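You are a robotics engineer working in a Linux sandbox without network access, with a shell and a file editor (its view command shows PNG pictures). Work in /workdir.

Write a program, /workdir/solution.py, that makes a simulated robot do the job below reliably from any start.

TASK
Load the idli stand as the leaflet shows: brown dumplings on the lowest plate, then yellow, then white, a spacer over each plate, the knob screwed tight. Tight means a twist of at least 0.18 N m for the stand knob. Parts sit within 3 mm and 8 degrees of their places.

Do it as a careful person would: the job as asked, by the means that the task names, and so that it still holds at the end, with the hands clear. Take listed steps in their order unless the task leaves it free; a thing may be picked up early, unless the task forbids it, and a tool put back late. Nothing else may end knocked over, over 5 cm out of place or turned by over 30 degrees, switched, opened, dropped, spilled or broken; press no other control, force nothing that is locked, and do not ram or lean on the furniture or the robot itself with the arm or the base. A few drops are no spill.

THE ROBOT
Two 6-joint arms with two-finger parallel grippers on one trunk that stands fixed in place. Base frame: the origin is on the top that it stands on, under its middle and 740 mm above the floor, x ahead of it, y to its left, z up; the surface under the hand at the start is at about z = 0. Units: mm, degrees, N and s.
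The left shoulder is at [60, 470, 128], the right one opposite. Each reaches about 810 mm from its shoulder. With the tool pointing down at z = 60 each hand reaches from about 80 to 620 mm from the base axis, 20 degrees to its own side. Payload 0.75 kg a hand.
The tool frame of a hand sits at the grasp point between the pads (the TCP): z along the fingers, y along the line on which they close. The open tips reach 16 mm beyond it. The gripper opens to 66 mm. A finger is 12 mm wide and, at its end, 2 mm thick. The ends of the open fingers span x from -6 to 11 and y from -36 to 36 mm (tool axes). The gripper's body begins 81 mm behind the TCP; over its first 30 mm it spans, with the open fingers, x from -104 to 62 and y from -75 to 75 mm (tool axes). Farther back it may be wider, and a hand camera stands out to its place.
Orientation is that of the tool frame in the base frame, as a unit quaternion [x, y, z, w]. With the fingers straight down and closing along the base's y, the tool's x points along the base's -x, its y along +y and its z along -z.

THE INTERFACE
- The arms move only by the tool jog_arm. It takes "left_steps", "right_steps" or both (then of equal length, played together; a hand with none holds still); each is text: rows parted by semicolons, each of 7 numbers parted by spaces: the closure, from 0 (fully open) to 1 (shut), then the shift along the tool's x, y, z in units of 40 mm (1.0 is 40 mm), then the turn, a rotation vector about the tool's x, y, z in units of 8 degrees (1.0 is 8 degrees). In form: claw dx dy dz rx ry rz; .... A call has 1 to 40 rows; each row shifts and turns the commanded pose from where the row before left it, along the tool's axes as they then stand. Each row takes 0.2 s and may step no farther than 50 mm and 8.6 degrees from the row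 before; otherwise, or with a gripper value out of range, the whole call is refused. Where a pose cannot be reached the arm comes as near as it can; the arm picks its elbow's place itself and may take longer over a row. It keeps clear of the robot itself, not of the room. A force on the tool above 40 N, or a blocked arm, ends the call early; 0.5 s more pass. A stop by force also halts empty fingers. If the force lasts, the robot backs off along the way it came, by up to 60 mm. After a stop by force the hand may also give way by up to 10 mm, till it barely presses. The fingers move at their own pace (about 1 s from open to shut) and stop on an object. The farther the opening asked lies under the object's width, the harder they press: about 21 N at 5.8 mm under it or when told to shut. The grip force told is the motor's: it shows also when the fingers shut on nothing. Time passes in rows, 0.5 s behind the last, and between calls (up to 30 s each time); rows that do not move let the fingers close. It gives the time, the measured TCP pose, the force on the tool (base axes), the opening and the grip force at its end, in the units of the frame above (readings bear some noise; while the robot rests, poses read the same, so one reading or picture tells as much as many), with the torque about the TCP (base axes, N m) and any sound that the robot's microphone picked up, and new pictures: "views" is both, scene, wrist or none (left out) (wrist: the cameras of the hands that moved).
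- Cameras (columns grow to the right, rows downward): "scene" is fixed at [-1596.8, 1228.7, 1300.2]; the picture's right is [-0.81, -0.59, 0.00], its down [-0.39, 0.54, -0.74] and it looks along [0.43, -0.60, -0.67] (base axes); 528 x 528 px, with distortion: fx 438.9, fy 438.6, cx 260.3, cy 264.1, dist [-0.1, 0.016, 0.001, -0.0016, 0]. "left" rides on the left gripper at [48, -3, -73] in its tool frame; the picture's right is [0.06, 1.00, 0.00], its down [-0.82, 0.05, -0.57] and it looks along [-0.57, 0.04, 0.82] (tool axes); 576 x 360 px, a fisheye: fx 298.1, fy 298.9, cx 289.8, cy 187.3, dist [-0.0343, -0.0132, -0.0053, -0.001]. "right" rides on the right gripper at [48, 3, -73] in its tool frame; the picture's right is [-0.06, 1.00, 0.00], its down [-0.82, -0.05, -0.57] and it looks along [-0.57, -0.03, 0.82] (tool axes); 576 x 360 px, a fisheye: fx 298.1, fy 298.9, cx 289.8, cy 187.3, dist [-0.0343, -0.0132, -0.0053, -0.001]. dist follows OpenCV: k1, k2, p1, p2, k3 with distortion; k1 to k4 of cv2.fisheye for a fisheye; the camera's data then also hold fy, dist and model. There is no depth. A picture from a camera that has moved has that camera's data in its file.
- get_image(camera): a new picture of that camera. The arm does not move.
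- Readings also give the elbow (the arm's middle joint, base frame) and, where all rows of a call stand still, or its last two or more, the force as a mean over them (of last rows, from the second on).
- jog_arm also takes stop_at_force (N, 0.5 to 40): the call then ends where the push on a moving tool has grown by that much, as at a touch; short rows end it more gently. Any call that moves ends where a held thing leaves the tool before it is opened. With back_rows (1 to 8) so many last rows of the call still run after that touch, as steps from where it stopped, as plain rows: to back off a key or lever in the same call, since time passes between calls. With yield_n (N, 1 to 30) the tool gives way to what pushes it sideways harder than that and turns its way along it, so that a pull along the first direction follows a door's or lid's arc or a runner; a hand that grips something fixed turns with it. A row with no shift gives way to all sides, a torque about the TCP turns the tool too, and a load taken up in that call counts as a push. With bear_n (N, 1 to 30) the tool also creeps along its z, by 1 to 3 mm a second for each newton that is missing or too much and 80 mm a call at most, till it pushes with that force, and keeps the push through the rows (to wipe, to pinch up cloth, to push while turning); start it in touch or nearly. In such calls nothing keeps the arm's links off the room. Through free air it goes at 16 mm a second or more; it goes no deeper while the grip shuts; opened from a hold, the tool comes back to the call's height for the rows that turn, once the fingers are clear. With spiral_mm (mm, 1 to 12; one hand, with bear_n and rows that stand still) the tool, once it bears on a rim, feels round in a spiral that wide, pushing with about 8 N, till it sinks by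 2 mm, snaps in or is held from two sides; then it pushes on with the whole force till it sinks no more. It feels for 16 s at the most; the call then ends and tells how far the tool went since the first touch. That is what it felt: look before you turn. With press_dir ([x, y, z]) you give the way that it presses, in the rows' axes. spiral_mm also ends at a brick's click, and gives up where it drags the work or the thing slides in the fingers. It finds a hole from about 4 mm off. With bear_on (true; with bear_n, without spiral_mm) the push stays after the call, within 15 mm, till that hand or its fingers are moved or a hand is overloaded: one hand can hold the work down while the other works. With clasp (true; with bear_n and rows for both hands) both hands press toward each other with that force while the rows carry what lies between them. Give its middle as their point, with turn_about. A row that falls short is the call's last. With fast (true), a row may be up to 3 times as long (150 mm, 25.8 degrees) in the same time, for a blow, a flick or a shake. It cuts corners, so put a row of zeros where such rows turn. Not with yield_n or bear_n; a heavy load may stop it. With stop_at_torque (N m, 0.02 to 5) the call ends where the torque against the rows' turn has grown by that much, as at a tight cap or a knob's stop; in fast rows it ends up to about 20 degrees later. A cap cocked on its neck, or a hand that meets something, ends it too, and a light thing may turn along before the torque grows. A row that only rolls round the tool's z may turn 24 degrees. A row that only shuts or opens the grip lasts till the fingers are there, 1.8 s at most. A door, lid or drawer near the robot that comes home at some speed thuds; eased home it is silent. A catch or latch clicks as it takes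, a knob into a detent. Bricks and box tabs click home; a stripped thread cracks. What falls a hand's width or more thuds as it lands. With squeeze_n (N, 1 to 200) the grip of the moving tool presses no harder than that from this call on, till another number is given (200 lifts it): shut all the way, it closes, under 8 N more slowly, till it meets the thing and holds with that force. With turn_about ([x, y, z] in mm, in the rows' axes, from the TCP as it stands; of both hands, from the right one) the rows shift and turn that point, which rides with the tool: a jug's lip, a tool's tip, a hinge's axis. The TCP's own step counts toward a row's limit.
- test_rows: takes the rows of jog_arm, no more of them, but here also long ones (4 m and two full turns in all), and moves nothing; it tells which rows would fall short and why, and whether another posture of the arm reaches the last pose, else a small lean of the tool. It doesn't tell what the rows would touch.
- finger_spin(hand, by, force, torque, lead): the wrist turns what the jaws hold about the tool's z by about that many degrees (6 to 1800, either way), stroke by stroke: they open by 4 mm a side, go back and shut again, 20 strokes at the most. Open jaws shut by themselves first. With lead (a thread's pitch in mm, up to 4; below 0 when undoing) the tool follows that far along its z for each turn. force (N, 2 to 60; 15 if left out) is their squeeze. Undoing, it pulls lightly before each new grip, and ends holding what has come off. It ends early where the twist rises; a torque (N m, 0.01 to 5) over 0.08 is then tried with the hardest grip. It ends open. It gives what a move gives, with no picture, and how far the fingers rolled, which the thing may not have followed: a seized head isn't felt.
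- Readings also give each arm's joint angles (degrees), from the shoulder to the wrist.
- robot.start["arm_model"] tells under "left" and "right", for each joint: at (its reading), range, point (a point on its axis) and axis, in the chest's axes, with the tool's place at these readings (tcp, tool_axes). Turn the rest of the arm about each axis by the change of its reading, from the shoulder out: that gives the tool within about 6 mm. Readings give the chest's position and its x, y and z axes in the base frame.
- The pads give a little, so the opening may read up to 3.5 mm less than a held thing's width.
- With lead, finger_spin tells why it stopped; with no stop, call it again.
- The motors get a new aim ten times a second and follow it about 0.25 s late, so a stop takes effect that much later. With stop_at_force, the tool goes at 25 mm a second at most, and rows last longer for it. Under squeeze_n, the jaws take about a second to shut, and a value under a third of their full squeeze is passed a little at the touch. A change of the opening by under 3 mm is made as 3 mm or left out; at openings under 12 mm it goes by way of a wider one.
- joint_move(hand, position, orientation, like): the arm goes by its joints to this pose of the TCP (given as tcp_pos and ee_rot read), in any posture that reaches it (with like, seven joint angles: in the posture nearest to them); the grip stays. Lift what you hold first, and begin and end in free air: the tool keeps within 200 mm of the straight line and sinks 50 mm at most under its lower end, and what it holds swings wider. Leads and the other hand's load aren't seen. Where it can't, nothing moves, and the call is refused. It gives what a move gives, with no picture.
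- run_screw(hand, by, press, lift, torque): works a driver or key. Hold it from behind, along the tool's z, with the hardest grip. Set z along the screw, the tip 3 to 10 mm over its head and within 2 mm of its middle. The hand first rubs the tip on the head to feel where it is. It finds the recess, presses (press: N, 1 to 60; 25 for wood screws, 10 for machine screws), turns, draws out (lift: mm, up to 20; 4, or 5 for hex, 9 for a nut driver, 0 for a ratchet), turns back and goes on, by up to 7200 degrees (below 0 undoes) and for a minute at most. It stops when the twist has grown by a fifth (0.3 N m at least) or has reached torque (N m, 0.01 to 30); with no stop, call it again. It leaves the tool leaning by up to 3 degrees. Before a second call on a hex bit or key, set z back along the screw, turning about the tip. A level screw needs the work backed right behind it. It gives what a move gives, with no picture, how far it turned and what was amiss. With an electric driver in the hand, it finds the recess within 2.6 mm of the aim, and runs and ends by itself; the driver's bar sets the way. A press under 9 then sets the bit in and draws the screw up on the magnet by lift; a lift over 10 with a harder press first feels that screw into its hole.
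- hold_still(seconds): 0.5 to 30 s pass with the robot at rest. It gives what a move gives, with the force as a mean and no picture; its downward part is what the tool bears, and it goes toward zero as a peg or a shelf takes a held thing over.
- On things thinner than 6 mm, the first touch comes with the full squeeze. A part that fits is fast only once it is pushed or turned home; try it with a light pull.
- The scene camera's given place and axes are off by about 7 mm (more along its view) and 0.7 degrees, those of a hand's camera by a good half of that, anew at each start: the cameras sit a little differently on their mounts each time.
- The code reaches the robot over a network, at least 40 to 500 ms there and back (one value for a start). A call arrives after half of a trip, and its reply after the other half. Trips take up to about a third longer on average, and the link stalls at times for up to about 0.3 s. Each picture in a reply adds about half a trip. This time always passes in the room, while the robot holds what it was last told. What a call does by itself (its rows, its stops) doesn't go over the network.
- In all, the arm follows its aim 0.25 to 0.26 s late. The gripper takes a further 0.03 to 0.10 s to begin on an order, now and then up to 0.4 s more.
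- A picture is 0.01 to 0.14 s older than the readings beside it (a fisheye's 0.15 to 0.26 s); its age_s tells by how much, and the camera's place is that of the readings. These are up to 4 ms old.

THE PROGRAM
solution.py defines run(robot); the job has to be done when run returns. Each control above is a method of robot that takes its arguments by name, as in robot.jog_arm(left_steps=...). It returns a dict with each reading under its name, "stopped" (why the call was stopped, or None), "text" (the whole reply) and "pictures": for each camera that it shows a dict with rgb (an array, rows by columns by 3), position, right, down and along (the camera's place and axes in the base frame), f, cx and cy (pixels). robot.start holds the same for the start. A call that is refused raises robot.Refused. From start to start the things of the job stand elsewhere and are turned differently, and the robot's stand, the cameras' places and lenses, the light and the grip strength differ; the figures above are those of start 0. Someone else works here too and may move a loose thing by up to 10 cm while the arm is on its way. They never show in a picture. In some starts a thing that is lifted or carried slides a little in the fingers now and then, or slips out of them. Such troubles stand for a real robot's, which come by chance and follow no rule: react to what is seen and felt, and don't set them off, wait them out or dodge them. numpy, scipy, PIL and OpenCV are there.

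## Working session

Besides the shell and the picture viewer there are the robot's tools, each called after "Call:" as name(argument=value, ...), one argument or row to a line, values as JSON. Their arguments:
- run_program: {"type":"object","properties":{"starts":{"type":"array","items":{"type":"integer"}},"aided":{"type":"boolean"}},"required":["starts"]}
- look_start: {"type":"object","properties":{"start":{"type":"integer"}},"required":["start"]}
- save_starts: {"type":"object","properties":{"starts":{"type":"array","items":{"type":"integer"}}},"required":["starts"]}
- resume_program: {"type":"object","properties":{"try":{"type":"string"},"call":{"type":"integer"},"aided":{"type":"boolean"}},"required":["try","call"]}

Start 0 reads:
t: 0.0
left_tcp_pos: [287.1, 8.1, 213.9]
left_ee_rot: [0.004, 1.0, 0.01, -0.005]
left_ft_force: [0.5, -1.2, 0.7]
left_moment: [-0.01, 0.0, 0.01]
left_gripper_width: 66.1
left_grasp_force: 0.0
left_joint angles: [63.8, 38.1, 0.0, 35.2, 0.1, 108.0, 63.3]
left_elbow: [162.1, 262.1, 327.0]
right_tcp_pos: [337.7, -287.7, 290.3]
right_ee_rot: [-0.002, 1.0, -0.004, -0.008]
right_ft_force: [0.3, 1.0, 0.7]
right_moment: [0.01, 0.01, 0.01]
right_gripper_width: 66.1
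right_grasp_force: 0.1
right_joint angles: [33.2, -3.4, 0.0, 82.1, 0.1, 102.4, 33.0]
right_elbow: [94.9, -447.0, 430.8]
chest position: [0.1, -0.0, 128.0]
chest axes: [[1.0, 0.0004, 0.0], [-0.0004, 1.0, 0.0], [0.0, 0.0, 1.0]]
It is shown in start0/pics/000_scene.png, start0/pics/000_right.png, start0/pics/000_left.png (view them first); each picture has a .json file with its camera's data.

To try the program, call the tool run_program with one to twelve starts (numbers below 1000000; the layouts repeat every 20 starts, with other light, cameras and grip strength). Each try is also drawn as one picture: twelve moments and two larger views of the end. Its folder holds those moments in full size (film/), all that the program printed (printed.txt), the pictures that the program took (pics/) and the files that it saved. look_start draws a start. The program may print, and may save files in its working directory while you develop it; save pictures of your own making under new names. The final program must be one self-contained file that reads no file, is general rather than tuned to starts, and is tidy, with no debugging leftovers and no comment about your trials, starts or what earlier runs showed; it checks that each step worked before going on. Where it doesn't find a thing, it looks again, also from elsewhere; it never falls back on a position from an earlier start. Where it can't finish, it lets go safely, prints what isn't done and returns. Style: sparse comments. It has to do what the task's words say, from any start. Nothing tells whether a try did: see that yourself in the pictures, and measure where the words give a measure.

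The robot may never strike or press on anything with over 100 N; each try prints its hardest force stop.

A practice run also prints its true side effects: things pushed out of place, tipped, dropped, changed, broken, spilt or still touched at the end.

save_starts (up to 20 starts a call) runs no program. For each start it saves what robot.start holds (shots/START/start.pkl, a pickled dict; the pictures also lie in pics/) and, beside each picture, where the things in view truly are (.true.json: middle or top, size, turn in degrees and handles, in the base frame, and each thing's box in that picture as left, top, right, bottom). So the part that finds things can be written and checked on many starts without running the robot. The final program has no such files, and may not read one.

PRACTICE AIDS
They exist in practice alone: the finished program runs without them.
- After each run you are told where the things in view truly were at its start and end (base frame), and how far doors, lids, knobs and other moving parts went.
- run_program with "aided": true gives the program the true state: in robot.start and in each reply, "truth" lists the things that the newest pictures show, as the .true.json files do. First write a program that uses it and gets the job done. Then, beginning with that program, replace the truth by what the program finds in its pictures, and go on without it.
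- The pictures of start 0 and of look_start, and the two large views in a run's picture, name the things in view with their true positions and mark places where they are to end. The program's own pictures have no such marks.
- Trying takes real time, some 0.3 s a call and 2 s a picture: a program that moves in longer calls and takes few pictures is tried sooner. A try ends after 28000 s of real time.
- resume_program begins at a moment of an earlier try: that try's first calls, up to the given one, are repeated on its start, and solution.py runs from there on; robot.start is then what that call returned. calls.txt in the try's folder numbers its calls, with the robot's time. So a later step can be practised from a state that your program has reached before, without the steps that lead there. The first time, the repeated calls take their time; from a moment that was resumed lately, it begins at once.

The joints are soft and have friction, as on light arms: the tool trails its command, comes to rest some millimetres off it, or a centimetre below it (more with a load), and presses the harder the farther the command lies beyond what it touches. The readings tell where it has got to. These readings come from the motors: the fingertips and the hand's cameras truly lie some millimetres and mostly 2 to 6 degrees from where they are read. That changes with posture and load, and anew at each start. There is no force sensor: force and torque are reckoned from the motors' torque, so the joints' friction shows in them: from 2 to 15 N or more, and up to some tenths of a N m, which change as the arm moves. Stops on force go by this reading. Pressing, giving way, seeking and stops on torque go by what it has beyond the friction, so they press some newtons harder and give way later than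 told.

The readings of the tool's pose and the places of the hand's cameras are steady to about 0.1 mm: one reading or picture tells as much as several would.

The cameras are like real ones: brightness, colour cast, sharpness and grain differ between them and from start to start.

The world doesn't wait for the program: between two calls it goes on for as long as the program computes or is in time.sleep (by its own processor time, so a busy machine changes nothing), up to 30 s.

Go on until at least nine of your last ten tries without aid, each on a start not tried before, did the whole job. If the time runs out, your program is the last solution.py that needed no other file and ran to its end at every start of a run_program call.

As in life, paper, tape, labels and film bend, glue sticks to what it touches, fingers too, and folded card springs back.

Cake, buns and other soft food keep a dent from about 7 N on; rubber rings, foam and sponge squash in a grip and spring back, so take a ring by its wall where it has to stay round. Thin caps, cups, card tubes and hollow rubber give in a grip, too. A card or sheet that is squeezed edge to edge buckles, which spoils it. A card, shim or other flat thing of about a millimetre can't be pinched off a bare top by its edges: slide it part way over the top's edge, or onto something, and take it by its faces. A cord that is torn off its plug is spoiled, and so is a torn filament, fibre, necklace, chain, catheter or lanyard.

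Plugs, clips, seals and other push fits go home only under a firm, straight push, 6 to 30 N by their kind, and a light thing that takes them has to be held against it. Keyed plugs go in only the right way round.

```bash
cd /workdir; ls -laR . | head -60; cat start0/pics/*.json; nproc; free -g; python3 -c "import cv2, numpy, scipy; print(cv2.__version__, numpy.__version__, scipy.__version__)"; pip list 2>/dev/null
```

```text
.:
total 16
drwxr-xr-x  4 agent agent 4096 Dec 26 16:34 .
drwxr-xr-x 22 root  root  4096 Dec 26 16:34 ..
drwxr-xr-x  2 agent agent 4096 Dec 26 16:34 pics
drwxr-xr-x  3 agent agent 4096 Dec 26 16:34 start0

./pics:
total 8
drwxr-xr-x 2 agent agent 4096 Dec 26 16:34 .
drwxr-xr-x 4 agent agent 4096 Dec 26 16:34 ..

./start0:
total 12
drwxr-xr-x 3 agent agent 4096 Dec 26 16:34 .
drwxr-xr-x 4 agent agent 4096 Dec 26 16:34 ..
drwxr-xr-x 2 agent agent 4096 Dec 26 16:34 pics

./start0/pics:
total 1044
drwxr-xr-x 2 agent agent   4096 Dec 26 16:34 .
drwxr-xr-x 3 agent agent   4096 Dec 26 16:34 ..
-rw-r--r-- 1 agent agent    269 Jan  1  1970 000_left.json
-rw-r--r-- 1 agent agent 312614 Jan  1  1970 000_left.png
-rw-r--r-- 1 agent agent    276 Jan  1  1970 000_right.json
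-rw-r--r-- 1 agent agent 317040 Jan  1  1970 000_right.png
-rw-r--r-- 1 agent agent    274 Jan  1  1970 000_scene.json
-rw-r--r-- 1 agent agent 412404 Jan  1  1970 000_scene.png
{"position": [239.6, 4.1, 287.0], "right": [-0.0506, 0.9985, 0.0208], "down": [0.8231, 0.03, 0.5671], "along": [0.5656, 0.0458, -0.8233], "f": 298.1, "cx": 289.8, "cy": 187.3, "fy": 298.9, "dist": [-0.0343, -0.0132, -0.0053, -0.001], "model": "fisheye", "age_s": 0.234}{"position": [291.5, -284.3, 364.0], "right": [0.0566, 0.9983, -0.0088], "down": [0.8258, -0.0419, 0.5624], "along": [0.5612, -0.0391, -0.8268], "f": 298.1, "cx": 289.8, "cy": 187.3, "fy": 298.9, "dist": [-0.0343, -0.0132, -0.0053, -0.001], "model": "fisheye", "age_s": 0.218}{"position": [-1596.8, 1228.7, 1300.2], "right": [-0.8099, -0.5865, 0.0], "down": [-0.3943, 0.5444, -0.7404], "along": [0.4343, -0.5997, -0.6722], "f": 438.9, "cx": 260.3, "cy": 264.1, "fy": 438.6, "dist": [-0.1, 0.016, 0.001, -0.0016, 0], "model": "radial", "age_s": 0.049}2
               total        used        free      shared  buff/cache   available
Mem:               3           0           3           0           0           3
Swap:              0           0           0
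4.12.0 2.3.5 1.16.1
```

View /workdir/start0/pics/000_scene.png

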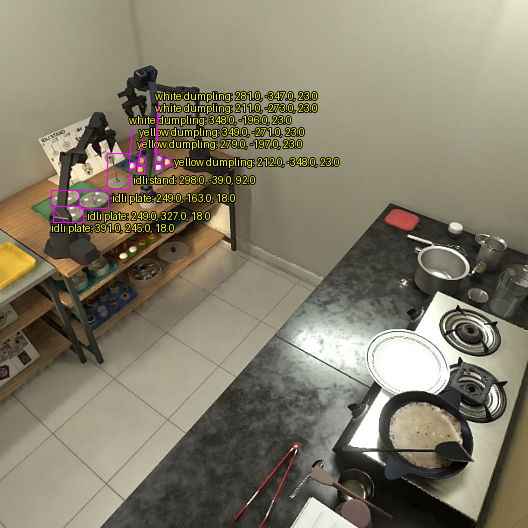

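View /workdir/start0/pics/000_right.png

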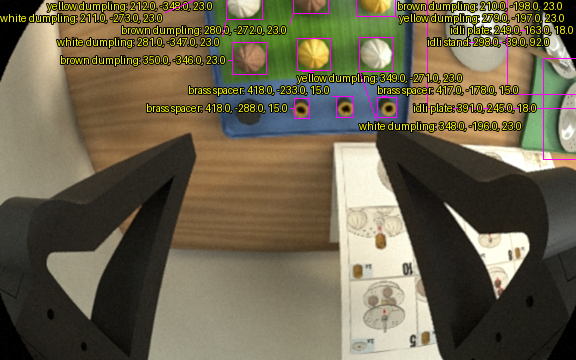

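View /workdir/start0/pics/000_left.png

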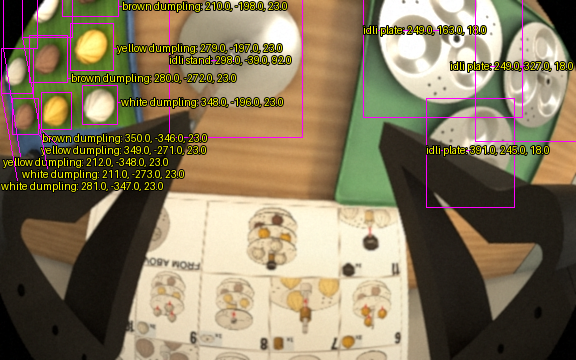

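Call:
save_starts(
  starts=[0,1,2,3,4,5,6,7,8,9,10,11,12,13,14,15,16,17,18,19],
)

```text
shots/0: start.pkl, pics/000_scene.true.json, pics/000_right.true.json, pics/000_left.true.json
shots/1: start.pkl, pics/000_scene.true.json, pics/000_right.true.json, pics/000_left.true.json
shots/2: start.pkl, pics/000_scene.true.json, pics/000_right.true.json, pics/000_left.true.json
shots/3: start.pkl, pics/000_scene.true.json, pics/000_right.true.json, pics/000_left.true.json
shots/4: start.pkl, pics/000_scene.true.json, pics/000_right.true.json, pics/000_left.true.json
shots/5: start.pkl, pics/000_scene.true.json, pics/000_right.true.json, pics/000_left.true.json
shots/6: start.pkl, pics/000_scene.true.json, pics/000_right.true.json, pics/000_left.true.json
shots/7: start.pkl, pics/000_scene.true.json, pics/000_right.true.json, pics/000_left.true.json
shots/8: start.pkl, pics/000_scene.true.json, pics/000_right.true.json, pics/000_left.true.json
shots/9: start.pkl, pics/000_scene.true.json, pics/000_right.true.json, pics/000_left.true.json
shots/10: start.pkl, pics/000_scene.true.json, pics/000_right.true.json, pics/000_left.true.json
shots/11: start.pkl, pics/000_scene.true.json, pics/000_right.true.json, pics/000_left.true.json
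shots/12: start.pkl, pics/000_scene.true.json, pics/000_right.true.json, pics/000_left.true.json
shots/13: start.pkl, pics/000_scene.true.json, pics/000_right.true.json, pics/000_left.true.json
shots/14: start.pkl, pics/000_scene.true.json, pics/000_right.true.json, pics/000_left.true.json
shots/15: start.pkl, pics/000_scene.true.json, pics/000_right.true.json, pics/000_left.true.json
shots/16: start.pkl, pics/000_scene.true.json, pics/000_right.true.json, pics/000_left.true.json
shots/17: start.pkl, pics/000_scene.true.json, pics/000_right.true.json, pics/000_left.true.json
shots/18: start.pkl, pics/000_scene.true.json, pics/000_right.true.json, pics/000_left.true.json
shots/19: start.pkl, pics/000_scene.true.json, pics/000_right.true.json, pics/000_left.true.json
```

```bash
cd /workdir; ls shots/0 shots/0/pics; cat shots/0/pics/000_scene.true.json; echo; cat shots/0/pics/000_right.true.json; echo; cat shots/0/pics/000_left.true.json; echo; python3 -c "
import pickle
d=pickle.load(open('shots/0/start.pkl','rb'))
for k,v in d.items():
    if k=='pictures':
        for c,p in v.items(): print(c,{a:(b.shape if a=='rgb' else b) for a,b in p.items()})
    else: print(k,':',v)
"
```

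```text
shots/0:
pics
start.pkl

shots/0/pics:
000_left.json
000_left.png
000_left.true.json
000_right.json
000_right.png
000_right.true.json
000_scene.json
000_scene.png
000_scene.true.json
{"time_s": 0.0, "things": [{"name": "idli stand", "centre": [298.0, -39.0, 92.0], "size": [120.0, 120.0, 184.0], "yaw": -98.0, "tilt": 0, "foot_top_z": [0.0, 184.0], "box": [107, 153, 129, 189]}, {"name": "idli plate", "centre": [249.0, 163.0, 18.0], "size": [152.0, 150.0, 28.0], "yaw": -90.0, "tilt": 0, "foot_top_z": [4.0, 32.0], "box": [79, 191, 108, 208]}, {"name": "brass spacer", "centre": [417.0, -178.0, 15.0], "size": [19.0, 19.0, 22.0], "yaw": -89.0, "tilt": 0, "foot_top_z": [4.0, 26.0]}, {"name": "brown dumpling", "centre": [210.0, -198.0, 23.0], "size": [37.0, 37.0, 37.0], "yaw": -89.0, "tilt": 0, "foot_top_z": [4.0, 41.0]}, {"name": "brown dumpling", "centre": [280.0, -272.0, 23.0], "size": [37.0, 37.0, 37.0], "yaw": -89.0, "tilt": 0, "foot_top_z": [4.0, 41.0]}, {"name": "brown dumpling", "centre": [350.0, -346.0, 23.0], "size": [37.0, 37.0, 37.0], "yaw": -89.0, "tilt": 0, "foot_top_z": [4.0, 41.0]}, {"name": "idli plate", "centre": [249.0, 327.0, 18.0], "size": [152.0, 150.0, 28.0], "yaw": -90.0, "tilt": 0, "foot_top_z": [4.0, 32.0], "box": [53, 206, 83, 222]}, {"name": "brass spacer", "centre": [418.0, -233.0, 15.0], "size": [19.0, 19.0, 22.0], "yaw": -89.0, "tilt": 0, "foot_top_z": [4.0, 26.0]}, {"name": "yellow dumpling", "centre": [279.0, -197.0, 23.0], "size": [37.0, 37.0, 37.0], "yaw": -89.0, "tilt": 0, "foot_top_z": [4.0, 41.0], "box": [137, 166, 144, 173]}, {"name": "yellow dumpling", "centre": [349.0, -271.0, 23.0], "size": [37.0, 37.0, 37.0], "yaw": -89.0, "tilt": 0, "foot_top_z": [4.0, 41.0], "box": [139, 157, 145, 164]}, {"name": "yellow dumpling", "centre": [212.0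, -348.0, 23.0], "size": [37.0, 37.0, 37.0], "yaw": -89.0, "tilt": 0, "foot_top_z": [4.0, 41.0], "box": [164, 158, 170, 165]}, {"name": "idli plate", "centre": [391.0, 245.0, 18.0], "size": [152.0, 150.0, 28.0], "yaw": -90.0, "tilt": 0, "foot_top_z": [4.0, 32.0], "box": [51, 190, 79, 206]}, {"name": "brass spacer", "centre": [418.0, -288.0, 15.0], "size": [19.0, 19.0, 22.0], "yaw": -89.0, "tilt": 0, "foot_top_z": [4.0, 26.0]}, {"name": "white dumpling", "centre": [348.0, -196.0, 23.0], "size": [37.0, 37.0, 37.0], "yaw": -89.0, "tilt": 0, "foot_top_z": [4.0, 41.0], "box": [129, 162, 135, 169]}, {"name": "white dumpling", "centre": [211.0, -273.0, 23.0], "size": [37.0, 37.0, 37.0], "yaw": -89.0, "tilt": 0, "foot_top_z": [4.0, 41.0], "box": [155, 164, 162, 171]}, {"name": "white dumpling", "centre": [281.0, -347.0, 23.0], "size": [37.0, 37.0, 37.0], "yaw": -89.0, "tilt": 0, "foot_top_z": [4.0, 41.0], "box": [155, 155, 162, 162]}]}
{"time_s": 0.0, "things": [{"name": "idli stand", "centre": [298.0, -39.0, 92.0], "size": [120.0, 120.0, 184.0], "yaw": -98.0, "tilt": 0, "foot_top_z": [0.0, 184.0], "box": [427, -26, 580, 108]}, {"name": "idli plate", "centre": [249.0, 163.0, 18.0], "size": [152.0, 150.0, 28.0], "yaw": -90.0, "tilt": 0, "foot_top_z": [4.0, 32.0], "box": [507, -36, 590, 94]}, {"name": "brass spacer", "centre": [417.0, -178.0, 15.0], "size": [19.0, 19.0, 22.0], "yaw": -89.0, "tilt": 0, "foot_top_z": [4.0, 26.0], "box": [377, 97, 396, 117]}, {"name": "brown dumpling", "centre": [210.0, -198.0, 23.0], "size": [37.0, 37.0, 37.0], "yaw": -89.0, "tilt": 0, "foot_top_z": [4.0, 41.0], "box": [352, -69, 393, -36]}, {"name": "brown dumpling", "centre": [280.0, -272.0, 23.0], "size": [37.0, 37.0, 37.0], "yaw": -89.0, "tilt": 0, "foot_top_z": [4.0, 41.0], "box": [293, -17, 328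, 13]}, {"name": "brown dumpling", "centre": [350.0, -346.0, 23.0], "size": [37.0, 37.0, 37.0], "yaw": -89.0, "tilt": 0, "foot_top_z": [4.0, 41.0], "box": [232, 42, 266, 74]}, {"name": "idli plate", "centre": [249.0, 327.0, 18.0], "size": [152.0, 150.0, 28.0], "yaw": -90.0, "tilt": 0, "foot_top_z": [4.0, 32.0]}, {"name": "brass spacer", "centre": [418.0, -233.0, 15.0], "size": [19.0, 19.0, 22.0], "yaw": -89.0, "tilt": 0, "foot_top_z": [4.0, 26.0], "box": [336, 96, 353, 117]}, {"name": "yellow dumpling", "centre": [279.0, -197.0, 23.0], "size": [37.0, 37.0, 37.0], "yaw": -89.0, "tilt": 0, "foot_top_z": [4.0, 41.0], "box": [356, -18, 395, 16]}, {"name": "yellow dumpling", "centre": [349.0, -271.0, 23.0], "size": [37.0, 37.0, 37.0], "yaw": -89.0, "tilt": 0, "foot_top_z": [4.0, 41.0], "box": [297, 38, 330, 70]}, {"name": "yellow dumpling", "centre": [212.0, -348.0, 23.0], "size": [37.0, 37.0, 37.0], "yaw": -89.0, "tilt": 0, "foot_top_z": [4.0, 41.0], "box": [219, -64, 257, -32]}, {"name": "idli plate", "centre": [391.0, 245.0, 18.0], "size": [152.0, 150.0, 28.0], "yaw": -90.0, "tilt": 0, "foot_top_z": [4.0, 32.0], "box": [543, 58, 600, 159]}, {"name": "brass spacer", "centre": [418.0, -288.0, 15.0], "size": [19.0, 19.0, 22.0], "yaw": -89.0, "tilt": 0, "foot_top_z": [4.0, 26.0], "box": [294, 98, 309, 118]}, {"name": "white dumpling", "centre": [348.0, -196.0, 23.0], "size": [37.0, 37.0, 37.0], "yaw": -89.0, "tilt": 0, "foot_top_z": [4.0, 41.0], "box": [359, 37, 393, 71]}, {"name": "white dumpling", "centre": [211.0, -273.0, 23.0], "size": [37.0, 37.0, 37.0], "yaw": -89.0, "tilt": 0, "foot_top_z": [4.0, 41.0], "box": [289, -69, 324, -40]}, {"name": "white dumpling", "centre": [281.0, -347.0, 23.0], "size": [37.0, 37.0, 37.0], "yaw": -89.0, "tilt": 0, "foot_top_z": [4.0, 41.0],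 "box": [226, -12, 262, 19]}]}
{"time_s": 0.0, "things": [{"name": "idli stand", "centre": [298.0, -39.0, 92.0], "size": [120.0, 120.0, 184.0], "yaw": -98.0, "tilt": 0, "foot_top_z": [0.0, 184.0], "box": [169, -11, 302, 137]}, {"name": "idli plate", "centre": [249.0, 163.0, 18.0], "size": [152.0, 150.0, 28.0], "yaw": -90.0, "tilt": 0, "foot_top_z": [4.0, 32.0], "box": [363, -53, 522, 117]}, {"name": "brass spacer", "centre": [417.0, -178.0, 15.0], "size": [19.0, 19.0, 22.0], "yaw": -89.0, "tilt": 0, "foot_top_z": [4.0, 26.0]}, {"name": "brown dumpling", "centre": [210.0, -198.0, 23.0], "size": [37.0, 37.0, 37.0], "yaw": -89.0, "tilt": 0, "foot_top_z": [4.0, 41.0], "box": [62, -40, 118, 16]}, {"name": "brown dumpling", "centre": [280.0, -272.0, 23.0], "size": [37.0, 37.0, 37.0], "yaw": -89.0, "tilt": 0, "foot_top_z": [4.0, 41.0], "box": [29, 35, 67, 82]}, {"name": "brown dumpling", "centre": [350.0, -346.0, 23.0], "size": [37.0, 37.0, 37.0], "yaw": -89.0, "tilt": 0, "foot_top_z": [4.0, 41.0], "box": [12, 98, 38, 134]}, {"name": "idli plate", "centre": [249.0, 327.0, 18.0], "size": [152.0, 150.0, 28.0], "yaw": -90.0, "tilt": 0, "foot_top_z": [4.0, 32.0], "box": [475, -11, 583, 141]}, {"name": "brass spacer", "centre": [418.0, -233.0, 15.0], "size": [19.0, 19.0, 22.0], "yaw": -89.0, "tilt": 0, "foot_top_z": [4.0, 26.0]}, {"name": "yellow dumpling", "centre": [279.0, -197.0, 23.0], "size": [37.0, 37.0, 37.0], "yaw": -89.0, "tilt": 0, "foot_top_z": [4.0, 41.0], "box": [70, 23, 113, 70]}, {"name": "yellow dumpling", "centre": [349.0, -271.0, 23.0], "size": [37.0, 37.0, 37.0], "yaw": -89.0, "tilt": 0, "foot_top_z": [4.0, 41.0], "box": [41, 92, 71, 129]}, {"name": "yellow dumpling", "centre": [212.0, -348.0, 23.0], "size": [37.0, 37.0, 37.0], "yaw": -89.0, "tilt": 0, "foot_top_z":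 [4.0, 41.0], "box": [3, -2, 37, 48]}, {"name": "idli plate", "centre": [391.0, 245.0, 18.0], "size": [152.0, 150.0, 28.0], "yaw": -90.0, "tilt": 0, "foot_top_z": [4.0, 32.0], "box": [426, 98, 514, 207]}, {"name": "brass spacer", "centre": [418.0, -288.0, 15.0], "size": [19.0, 19.0, 22.0], "yaw": -89.0, "tilt": 0, "foot_top_z": [4.0, 26.0]}, {"name": "white dumpling", "centre": [348.0, -196.0, 23.0], "size": [37.0, 37.0, 37.0], "yaw": -89.0, "tilt": 0, "foot_top_z": [4.0, 41.0], "box": [82, 85, 117, 124]}, {"name": "white dumpling", "centre": [211.0, -273.0, 23.0], "size": [37.0, 37.0, 37.0], "yaw": -89.0, "tilt": 0, "foot_top_z": [4.0, 41.0], "box": [22, -23, 72, 37]}, {"name": "white dumpling", "centre": [281.0, -347.0, 23.0], "size": [37.0, 37.0, 37.0], "yaw": -89.0, "tilt": 0, "foot_top_z": [4.0, 41.0], "box": [1, 48, 33, 93]}]}
stopped : None
text : t: 0.0
left_tcp_pos: [287.1, 8.1, 213.9]
left_ee_rot: [0.004, 1.0, 0.01, -0.005]
left_ft_force: [0.5, -1.2, 0.7]
left_moment: [-0.01, 0.0, 0.01]
left_gripper_width: 66.1
left_grasp_force: 0.0
left_joint angles: [63.8, 38.1, 0.0, 35.2, 0.1, 108.0, 63.3]
left_elbow: [162.1, 262.1, 327.0]
right_tcp_pos: [337.7, -287.7, 290.3]
right_ee_rot: [-0.002, 1.0, -0.004, -0.008]
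right_ft_force: [0.3, 1.0, 0.7]
right_moment: [0.01, 0.01, 0.01]
right_gripper_width: 66.1
right_grasp_force: 0.1
right_joint angles: [33.2, -3.4, 0.0, 82.1, 0.1, 102.4, 33.0]
right_elbow: [94.9, -447.0, 430.8]
chest position: [0.1, -0.0, 128.0]
chest axes: [[1.0, 0.0004, 0.0], [-0.0004, 1.0, 0.0], [0.0, 0.0, 1.0]]
t : 0.0
left_tcp_pos : [287.1, 8.1, 213.9]
left_ee_rot : [0.004, 1.0, 0.01, -0.005]
left_ft_force : [0.5, -1.2, 0.7]
left_moment : [-0.01, 0.0, 0.01]
left_gripper_width : 66.1
left_grasp_force : 0.0
left_joint angles : [63.8, 38.1, 0.0, 35.2, 0.1, 108.0, 63.3]
left_elbow : [162.1, 262.1, 327.0]
right_tcp_pos : [337.7, -287.7, 290.3]
right_ee_rot : [-0.002, 1.0, -0.004, -0.008]
right_ft_force : [0.3, 1.0, 0.7]
right_moment : [0.01, 0.01, 0.01]
right_gripper_width : 66.1
right_grasp_force : 0.1
right_joint angles : [33.2, -3.4, 0.0, 82.1, 0.1, 102.4, 33.0]
right_elbow : [94.9, -447.0, 430.8]
chest position : [0.1, -0.0, 128.0]
chest axes : [[1.0, 0.0004, 0.0], [-0.0004, 1.0, 0.0], [0.0, 0.0, 1.0]]
scene {'position': array([-1596.8,  1228.7,  1300.2]), 'right': array([-0.8099, -0.5865,  0.    ]), 'down': array([-0.3943,  0.5444, -0.7404]), 'along': array([ 0.4343, -0.5997, -0.6722]), 'f': 438.9, 'cx': 260.3, 'cy': 264.1, 'fy': 438.6, 'dist': array([-0.1   ,  0.016 ,  0.001 , -0.0016,  0.    ]), 'model': 'radial', 'age_s': 0.049, 'rgb': (528, 528, 3)}
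right {'position': array([ 291.5, -284.3,  364. ]), 'right': array([ 0.0566,  0.9983, -0.0088]), 'down': array([ 0.8258, -0.0419,  0.5624]), 'along': array([ 0.5612, -0.0391, -0.8268]), 'f': 298.1, 'cx': 289.8, 'cy': 187.3, 'fy': 298.9, 'dist': array([-0.0343, -0.0132, -0.0053, -0.001 ]), 'model': 'fisheye', 'age_s': 0.218, 'rgb': (360, 576, 3)}
left {'position': array([239.6,   4.1, 287. ]), 'right': array([-0.0506,  0.9985,  0.0208]), 'down': array([0.8231, 0.03  , 0.5671]), 'along': array([ 0.5656,  0.0458, -0.8233]), 'f': 298.1, 'cx': 289.8, 'cy': 187.3, 'fy': 298.9, 'dist': array([-0.0343, -0.0132, -0.0053, -0.001 ]), 'model': 'fisheye', 'age_s': 0.234, 'rgb': (360, 576, 3)}
arm_model : {'left': {'at': [63.81, 38.1, 0.0, 35.18, 0.09, 108.03, 63.31], 'range': [[-175.0, 175.0], [-104.0, 70.0], [0.0, 0.0], [2.0, 178.0], [-175.0, 175.0], [-105.0, 126.0], [-175.0, 175.0]], 'point': [[60.0, 470.0, -48.0], [60.0, 470.0, 0.0], [60.0, 470.0, 0.0], [162.4, 261.9, 199.4], [246.9, 90.0, 256.9], [289.2, 4.0, 285.7], [288.0, 6.1, 181.0]], 'axis': [[0.0, 0.0, -1.0], [0.8973, 0.4414, 0.0], [0.0, 0.0, 0.0], [0.8973, 0.4414, 0.0], [-0.4227, 0.8594, -0.2877], [0.8975, 0.441, -0.0015], [0.0114, -0.0199, 0.9997]], 'slides': [False, False, False, False, False, False, False], 'tcp': [287.0, 8.0, 86.0], 'tool_axes': [[-0.9999, 0.0082, 0.0108], [0.0085, 0.9998, 0.0198], [-0.0106, 0.0199, -0.9997]]}, 'right': {'at': [33.2, -3.44, 0.0, 82.08, 0.14, 102.41, 32.96], 'range': [[-175.0, 175.0], [-104.0, 70.0], [0.0, 0.0], [2.0, 178.0], [-175.0, 175.0], [-105.0, 126.0], [-175.0, 175.0]], 'point': [[60.0, -470.0, -48.0], [60.0, -470.0, 0.0], [60.0, -470.0, 0.0], [94.7, -447.3, 303.1], [258.8, -339.9, 342.4], [340.8, -286.3, 362.1], [339.1, -287.1, 257.4]], 'axis': [[0.0, 0.0, 1.0], [-0.5475, 0.8368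, 0.0], [0.0, 0.0, 0.0], [-0.5475, 0.8368, 0.0], [0.8204, 0.5368, 0.1969], [-0.5479, 0.8365, 0.0024], [-0.0167, -0.0081, -0.9998]], 'slides': [False, False, False, False, False, False, False], 'tcp': [337.5, -287.9, 162.4], 'tool_axes': [[-0.9999, -0.0037, 0.016], [-0.0039, 1.0, -0.008], [-0.0159, -0.0081, -0.9998]]}}
```

```bash
cd /workdir; mkdir -p tmp; cat > tmp/ov.py <<'E'
import pickle, json, numpy as np, cv2
for s in range(20):
    d=pickle.load(open(f'shots/{s}/start.pkl','rb'))
    th={}
    for c in ['scene','left','right']:
        for t in json.load(open(f'shots/{s}/pics/000_{c}.true.json'))['things']:
            th[(t['name'],tuple(t['centre']))]=t
    print('START',s,d['left_tcp_pos'],d['right_tcp_pos'],d['chest position'],d['arm_model']['left']['point'][1])
    for n in sorted(set(k[0] for k in th)):
        print('   ',n,[(tuple(int(x) for x in k[1]),int(t['yaw'])) for k,t in th.items() if k[0]==n],[t['size'] for k,t in th.items() if k[0]==n][0])
for g in range(4):
    rows=[]
    for s in range(g*5,g*5+5):
        d=pickle.load(open(f'shots/{s}/start.pkl','rb'))
        p=d['pictures']
        rows.append(np.hstack([cv2.resize(p['scene']['rgb'],(360,360)),p['left']['rgb'],p['right']['rgb']]))
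    cv2.imwrite(f'tmp/ov{g}.png',np.vstack(rows)[:,:,::-1])
E
python3 tmp/ov.py
```

```text
START 0 [287.1, 8.1, 213.9] [337.7, -287.7, 290.3] [0.1, -0.0, 128.0] [60.0, 470.0, 0.0]
    brass spacer [((417, -178, 15), -89), ((418, -233, 15), -89), ((418, -288, 15), -89)] [19.0, 19.0, 22.0]
    brown dumpling [((210, -198, 23), -89), ((280, -272, 23), -89), ((350, -346, 23), -89)] [37.0, 37.0, 37.0]
    idli plate [((249, 163, 18), -90), ((249, 327, 18), -90), ((391, 245, 18), -90)] [152.0, 150.0, 28.0]
    idli stand [((298, -39, 92), -98)] [120.0, 120.0, 184.0]
    white dumpling [((348, -196, 23), -89), ((211, -273, 23), -89), ((281, -347, 23), -89)] [37.0, 37.0, 37.0]
    yellow dumpling [((279, -197, 23), -89), ((349, -271, 23), -89), ((212, -348, 23), -89)] [37.0, 37.0, 37.0]
START 1 [395.4, 470.4, 258.7] [402.5, -409.7, 266.0] [-0.1, 0.1, 127.8] [60.0, 470.0, 0.0]
    brass spacer [((475, -233, 15), -90), ((475, -288, 15), -90), ((475, -343, 15), -90)] [19.0, 19.0, 22.0]
    brown dumpling [((268, -250, 23), -90), ((337, -325, 23), -90), ((406, -400, 23), -90)] [37.0, 37.0, 37.0]
    idli plate [((299, 113, 18), -90), ((299, 277, 18), -90), ((441, 195, 18), -90)] [152.0, 150.0, 28.0]
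    idli stand [((352, -76, 92), -106)] [120.0, 120.0, 184.0]
    white dumpling [((406, -250, 23), -90), ((268, -325, 23), -90), ((337, -400, 23), -90)] [37.0, 37.0, 37.0]
    yellow dumpling [((337, -250, 23), -90), ((406, -325, 23), -90), ((268, -400, 23), -90)] [37.0, 37.0, 37.0]
START 2 [342.9, 82.6, 214.4] [440.4, -331.8, 215.8] [-0.1, 0.0, 128.0] [60.0, 470.0, 0.0]
    brass spacer [((475, -133, 15), -90), ((475, -188, 15), -90), ((475, -243, 15), -90)] [19.0, 19.0, 22.0]
    brown dumpling [((268, -150, 23), -90), ((337, -225, 23), -90), ((406, -300, 23), -90)] [37.0, 37.0, 37.0]
    idli plate [((299, 213, 18), -90), ((299, 377, 18), -90), ((441, 295, 18), -90)] [152.0, 150.0, 28.0]
    idli stand [((354, 32, 92), -103)] [120.0, 120.0, 184.0]
    white dumpling [((406, -150, 23), -90), ((268, -225, 23), -90), ((337, -300, 23), -90)] [37.0, 37.0, 37.0]
    yellow dumpling [((337, -150, 23), -90), ((406, -225, 23), -90), ((268, -300, 23), -90)] [37.0, 37.0, 37.0]
START 3 [348.2, 52.7, 213.9] [350.7, -225.9, 216.3] [0.1, 0.1, 128.1] [60.0, 470.0, 0.0]
    brass spacer [((475, -133, 15), -90), ((475, -188, 15), -90), ((475, -243, 15), -90)] [19.0, 19.0, 22.0]
    brown dumpling [((268, -150, 23), -90), ((337, -225, 23), -90), ((406, -300, 23), -90)] [37.0, 37.0, 37.0]
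    idli plate [((302, 184, 18), -89), ((299, 348, 18), -89), ((442, 268, 18), -89)] [152.0, 150.0, 28.0]
    idli stand [((400, -3, 92), -71)] [120.0, 120.0, 184.0]
    white dumpling [((406, -150, 23), -90), ((268, -225, 23), -90), ((337, -300, 23), -90)] [37.0, 37.0, 37.0]
    yellow dumpling [((337, -150, 23), -90), ((406, -225, 23), -90), ((268, -300, 23), -90)] [37.0, 37.0, 37.0]
START 4 [284.4, 46.6, 262.4] [352.7, -268.1, 216.6] [-0.0, -0.2, 127.9] [60.0, 470.0, 0.0]
    brass spacer [((418, -135, 15), -88), ((420, -190, 15), -88), ((422, -245, 15), -88)] [19.0, 19.0, 22.0]
    brown dumpling [((212, -159, 23), -88), ((283, -232, 23), -88), ((354, -304, 23), -88)] [37.0, 37.0, 37.0]
    idli plate [((249, 213, 18), -90), ((249, 377, 18), -90), ((391, 295, 18), -90)] [152.0, 150.0, 28.0]
    idli stand [((318, -15, 92), -101)] [120.0, 120.0, 184.0]
    white dumpling [((350, -154, 23), -88), ((214, -234, 23), -88), ((285, -306, 23), -88)] [37.0, 37.0, 37.0]
    yellow dumpling [((281, -157, 23), -88), ((352, -229, 23), -88), ((216, -309, 23), -88)] [37.0, 37.0, 37.0]
START 5 [350.1, 41.1, 213.7] [282.6, -212.7, 293.7] [0.1, -0.0, 128.0] [60.0, 470.0, 0.0]
    brass spacer [((466, -141, 15), -88), ((468, -196, 15), -88), ((470, -251, 15), -88)] [19.0, 19.0, 22.0]
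    brown dumpling [((260, -167, 23), -88), ((331, -239, 23), -88), ((403, -311, 23), -88)] [37.0, 37.0, 37.0]
    idli plate [((299, 213, 18), -90), ((299, 377, 18), -90), ((441, 295, 18), -90)] [152.0, 150.0, 28.0]
    idli stand [((327, -14, 92), -101)] [120.0, 120.0, 184.0]
    white dumpling [((397, -161, 23), -88), ((263, -242, 23), -88), ((335, -314, 23), -88)] [37.0, 37.0, 37.0]
    yellow dumpling [((328, -164, 23), -88), ((400, -236, 23), -88), ((266, -317, 23), -88)] [37.0, 37.0, 37.0]
START 6 [340.6, 92.9, 238.1] [300.5, -185.9, 289.3] [-0.0, -0.1, 128.1] [60.0, 470.0, 0.0]
    brass spacer [((425, -133, 15), -90), ((425, -188, 15), -90), ((425, -243, 15), -90)] [19.0, 19.0, 22.0]
    brown dumpling [((218, -150, 23), -90), ((287, -225, 23), -90), ((356, -300, 23), -90)] [37.0, 37.0, 37.0]
    idli plate [((251, 201, 18), -89), ((248, 365, 18), -89), ((391, 286, 18), -89)] [152.0, 150.0, 28.0]
    idli stand [((309, 34, 92), -89)] [120.0, 120.0, 184.0]
    white dumpling [((356, -150, 23), -90), ((218, -225, 23), -90), ((287, -300, 23), -90)] [37.0, 37.0, 37.0]
    yellow dumpling [((287, -150, 23), -90), ((356, -225, 23), -90), ((218, -300, 23), -90)] [37.0, 37.0, 37.0]
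START 7 [287.6, -7.4, 213.4] [283.8, -424.6, 238.9] [-0.1, 0.0, 128.1] [60.0, 470.0, 0.0]
    blue tray [((318, -324, 7), -90)] [250.0, 290.0, 13.0]
    brass spacer [((423, -341, 15), -90)] [19.0, 19.0, 22.0]
    brown dumpling [((216, -250, 23), -90), ((285, -324, 23), -90), ((355, -399, 23), -90)] [37.0, 37.0, 37.0]
    idli plate [((249, 113, 18), -90), ((249, 277, 18), -90), ((391, 195, 18), -90)] [152.0, 150.0, 28.0]
    idli stand [((308, -72, 92), -87)] [120.0, 120.0, 184.0]
    stand knob [((424, -406, 16), -90)] [32.0, 32.0, 23.0]
    white dumpling [((354, -249, 23), -90), ((216, -325, 23), -90), ((286, -399, 23), -90)] [37.0, 37.0, 37.0]
    yellow dumpling [((285, -249, 23), -90), ((354, -324, 23), -90), ((217, -400, 23), -90)] [37.0, 37.0, 37.0]
START 8 [395.8, 470.1, 278.3] [329.7, -368.7, 284.9] [0.2, -0.1, 128.0] [60.0, 470.0, 0.0]
    brass spacer [((425, -233, 15), -90), ((425, -288, 15), -90), ((425, -343, 15), -90)] [19.0, 19.0, 22.0]
    brown dumpling [((218, -250, 23), -90), ((287, -325, 23), -90), ((356, -400, 23), -90)] [37.0, 37.0, 37.0]
    idli plate [((249, 113, 18), -90), ((249, 277, 18), -90), ((391, 195, 18), -90)] [152.0, 150.0, 28.0]
    idli stand [((327, -74, 92), -88)] [120.0, 120.0, 184.0]
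    white dumpling [((356, -250, 23), -90), ((218, -325, 23), -90), ((287, -400, 23), -90)] [37.0, 37.0, 37.0]
    yellow dumpling [((287, -250, 23), -90), ((356, -325, 23), -90), ((218, -400, 23), -90)] [37.0, 37.0, 37.0]
START 9 [351.1, 30.1, 213.5] [346.0, -346.2, 301.3] [-0.0, 0.2, 127.9] [60.0, 470.0, 0.0]
    brass spacer [((425, -183, 15), -90), ((425, -238, 15), -90), ((425, -293, 15), -90)] [19.0, 19.0, 22.0]
    brown dumpling [((218, -200, 23), -90), ((287, -275, 23), -90), ((356, -350, 23), -90)] [37.0, 37.0, 37.0]
    idli plate [((249, 163, 18), -90), ((249, 327, 18), -90), ((391, 245, 18), -90)] [152.0, 150.0, 28.0]
    idli stand [((319, -24, 92), -109)] [120.0, 120.0, 184.0]
    white dumpling [((356, -200, 23), -90), ((218, -275, 23), -90), ((287, -350, 23), -90)] [37.0, 37.0, 37.0]
    yellow dumpling [((287, -200, 23), -90), ((356, -275, 23), -90), ((218, -350, 23), -90)] [37.0, 37.0, 37.0]
START 10 [346.9, 62.6, 214.0] [312.2, -279.1, 288.0] [-0.1, -0.0, 128.3] [60.0, 470.0, 0.0]
    brass spacer [((424, -169, 15), -91), ((423, -224, 15), -91), ((422, -279, 15), -91)] [19.0, 19.0, 22.0]
    brown dumpling [((217, -182, 23), -91), ((285, -258, 23), -91), ((352, -334, 23), -91)] [37.0, 37.0, 37.0]
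    idli plate [((249, 213, 18), -90), ((249, 377, 18), -90), ((391, 295, 18), -90)] [152.0, 150.0, 28.0]
    idli stand [((327, 39, 92), -85)] [120.0, 120.0, 184.0]
    white dumpling [((355, -184, 23), -91), ((216, -257, 23), -91), ((283, -333, 23), -91)] [37.0, 37.0, 37.0]
    yellow dumpling [((286, -183, 23), -91), ((354, -259, 23), -91), ((214, -332, 23), -91)] [37.0, 37.0, 37.0]
START 11 [347.5, 55.5, 214.2] [326.2, -261.7, 283.0] [-0.0, 0.1, 127.9] [60.0, 470.0, 0.0]
    brass spacer [((425, -133, 15), -90), ((425, -188, 15), -90), ((425, -243, 15), -90)] [19.0, 19.0, 22.0]
    brown dumpling [((218, -150, 23), -90), ((287, -225, 23), -90), ((356, -300, 23), -90)] [37.0, 37.0, 37.0]
    idli plate [((249, 210, 18), -89), ((247, 374, 18), -89), ((390, 294, 18), -89)] [152.0, 150.0, 28.0]
    idli stand [((306, 42, 92), -90)] [120.0, 120.0, 184.0]
    white dumpling [((356, -150, 23), -90), ((218, -225, 23), -90), ((287, -300, 23), -90)] [37.0, 37.0, 37.0]
    yellow dumpling [((287, -150, 23), -90), ((356, -225, 23), -90), ((218, -300, 23), -90)] [37.0, 37.0, 37.0]
START 12 [286.7, 12.8, 214.0] [326.7, -321.8, 243.9] [0.0, -0.0, 128.1] [60.0, 470.0, 0.0]
    brass spacer [((475, -183, 15), -90), ((475, -238, 15), -90), ((475, -293, 15), -90)] [19.0, 19.0, 22.0]
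    brown dumpling [((268, -200, 23), -90), ((337, -275, 23), -90), ((406, -350, 23), -90)] [37.0, 37.0, 37.0]
    idli plate [((303, 177, 18), -90), ((302, 341, 18), -90), ((445, 259, 18), -90)] [152.0, 150.0, 28.0]
    idli stand [((363, -41, 92), -97)] [120.0, 120.0, 184.0]
    white dumpling [((406, -200, 23), -90), ((268, -275, 23), -90), ((337, -350, 23), -90)] [37.0, 37.0, 37.0]
    yellow dumpling [((337, -200, 23), -90), ((406, -275, 23), -90), ((268, -350, 23), -90)] [37.0, 37.0, 37.0]
START 13 [349.1, 50.8, 214.0] [412.3, -284.8, 216.4] [-0.1, 0.2, 127.9] [60.0, 470.0, 0.0]
    brass spacer [((420, -121, 15), -91), ((419, -176, 15), -91), ((418, -231, 15), -91)] [19.0, 19.0, 22.0]
    brown dumpling [((213, -134, 23), -91), ((280, -210, 23), -91), ((347, -287, 23), -91)] [37.0, 37.0, 37.0]
    idli plate [((251, 229, 18), -89), ((248, 393, 18), -89), ((392, 313, 18), -89)] [152.0, 150.0, 28.0]
    idli stand [((313, 34, 92), -114)] [120.0, 120.0, 184.0]
    white dumpling [((351, -137, 23), -91), ((211, -209, 23), -91), ((278, -285, 23), -91)] [37.0, 37.0, 37.0]
    yellow dumpling [((282, -135, 23), -91), ((349, -212, 23), -91), ((209, -284, 23), -91)] [37.0, 37.0, 37.0]
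START 14 [348.1, 52.1, 214.0] [369.5, -370.7, 270.8] [0.1, 0.1, 128.1] [60.0, 470.0, 0.0]
    brass spacer [((475, -183, 15), -90), ((475, -238, 15), -90), ((475, -293, 15), -90)] [19.0, 19.0, 22.0]
    brown dumpling [((268, -200, 23), -90), ((337, -275, 23), -90), ((406, -350, 23), -90)] [37.0, 37.0, 37.0]
    idli plate [((299, 163, 18), -90), ((299, 327, 18), -90), ((441, 245, 18), -90)] [152.0, 150.0, 28.0]
    idli stand [((385, -24, 92), -107)] [120.0, 120.0, 184.0]
    white dumpling [((406, -200, 23), -90), ((268, -275, 23), -90), ((337, -350, 23), -90)] [37.0, 37.0, 37.0]
    yellow dumpling [((337, -200, 23), -90), ((406, -275, 23), -90), ((268, -350, 23), -90)] [37.0, 37.0, 37.0]
START 15 [287.1, 4.0, 214.0] [308.1, -283.4, 335.9] [-0.0, -0.0, 128.0] [60.0, 470.0, 0.0]
    brass spacer [((475, -233, 15), -90), ((475, -288, 15), -90), ((475, -343, 15), -90)] [19.0, 19.0, 22.0]
    brown dumpling [((268, -250, 23), -90), ((337, -325, 23), -90), ((406, -400, 23), -90)] [37.0, 37.0, 37.0]
    idli plate [((299, 113, 18), -90), ((299, 277, 18), -90), ((441, 195, 18), -90)] [152.0, 150.0, 28.0]
    idli stand [((380, -63, 92), -90)] [120.0, 120.0, 184.0]
    white dumpling [((406, -250, 23), -90), ((268, -325, 23), -90), ((337, -400, 23), -90)] [37.0, 37.0, 37.0]
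    yellow dumpling [((337, -250, 23), -90), ((406, -325, 23), -90), ((268, -400, 23), -90)] [37.0, 37.0, 37.0]
START 16 [394.6, 471.4, 202.3] [292.8, -298.7, 314.2] [0.2, 0.1, 127.9] [60.0, 470.0, 0.0]
    brass spacer [((425, -183, 15), -90), ((425, -238, 15), -90), ((425, -293, 15), -90)] [19.0, 19.0, 22.0]
    brown dumpling [((218, -200, 23), -90), ((287, -275, 23), -90), ((356, -350, 23), -90)] [37.0, 37.0, 37.0]
    idli plate [((249, 170, 18), -89), ((246, 334, 18), -89), ((390, 254, 18), -89)] [152.0, 150.0, 28.0]
    idli stand [((308, -41, 92), -91)] [120.0, 120.0, 184.0]
    white dumpling [((356, -200, 23), -90), ((218, -275, 23), -90), ((287, -350, 23), -90)] [37.0, 37.0, 37.0]
    yellow dumpling [((287, -200, 23), -90), ((356, -275, 23), -90), ((218, -350, 23), -90)] [37.0, 37.0, 37.0]
START 17 [351.5, 27.0, 216.7] [279.4, -312.1, 342.2] [0.0, 0.0, 127.9] [60.0, 470.0, 0.0]
    brass spacer [((425, -183, 15), -90), ((425, -238, 15), -90), ((425, -293, 15), -90)] [19.0, 19.0, 22.0]
    brown dumpling [((218, -200, 23), -90), ((287, -275, 23), -90), ((356, -350, 23), -90)] [37.0, 37.0, 37.0]
    idli plate [((253, 175, 18), -89), ((249, 339, 18), -89), ((393, 260, 18), -89)] [152.0, 150.0, 28.0]
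    idli stand [((340, -48, 92), -89)] [120.0, 120.0, 184.0]
    white dumpling [((356, -200, 23), -90), ((218, -275, 23), -90), ((287, -350, 23), -90)] [37.0, 37.0, 37.0]
    yellow dumpling [((287, -200, 23), -90), ((356, -275, 23), -90), ((218, -350, 23), -90)] [37.0, 37.0, 37.0]
START 18 [394.6, 470.4, 202.2] [273.3, -318.1, 337.1] [-0.1, -0.1, 128.0] [60.0, 470.0, 0.0]
    brass spacer [((416, -207, 15), -89), ((417, -262, 15), -89), ((419, -317, 15), -89)] [19.0, 19.0, 22.0]
    brown dumpling [((209, -229, 23), -89), ((280, -303, 23), -89), ((351, -376, 23), -89)] [37.0, 37.0, 37.0]
    idli plate [((250, 165, 18), -89), ((246, 329, 18), -89), ((390, 250, 18), -89)] [152.0, 150.0, 28.0]
    idli stand [((281, -51, 92), -108)] [120.0, 120.0, 184.0]
    white dumpling [((347, -226, 23), -89), ((211, -304, 23), -89), ((282, -378, 23), -89)] [37.0, 37.0, 37.0]
    yellow dumpling [((278, -228, 23), -89), ((349, -301, 23), -89), ((213, -379, 23), -89)] [37.0, 37.0, 37.0]
START 19 [394.4, 468.3, 202.1] [296.0, -332.4, 329.8] [-0.1, 0.1, 128.0] [60.0, 470.0, 0.0]
    brass spacer [((423, -253, 15), -92), ((421, -308, 15), -92), ((420, -363, 15), -92)] [19.0, 19.0, 22.0]
    brown dumpling [((215, -264, 23), -92), ((282, -341, 23), -92), ((349, -418, 23), -92)] [37.0, 37.0, 37.0]
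    idli plate [((253, 111, 18), -89), ((250, 275, 18), -89), ((393, 194, 18), -89)] [152.0, 150.0, 28.0]
    idli stand [((333, -114, 92), -91)] [120.0, 120.0, 184.0]
    white dumpling [((353, -268, 23), -92), ((213, -339, 23), -92), ((280, -416, 23), -92)] [37.0, 37.0, 37.0]
    yellow dumpling [((284, -266, 23), -92), ((351, -343, 23), -92), ((211, -414, 23), -92)] [37.0, 37.0, 37.0]
```

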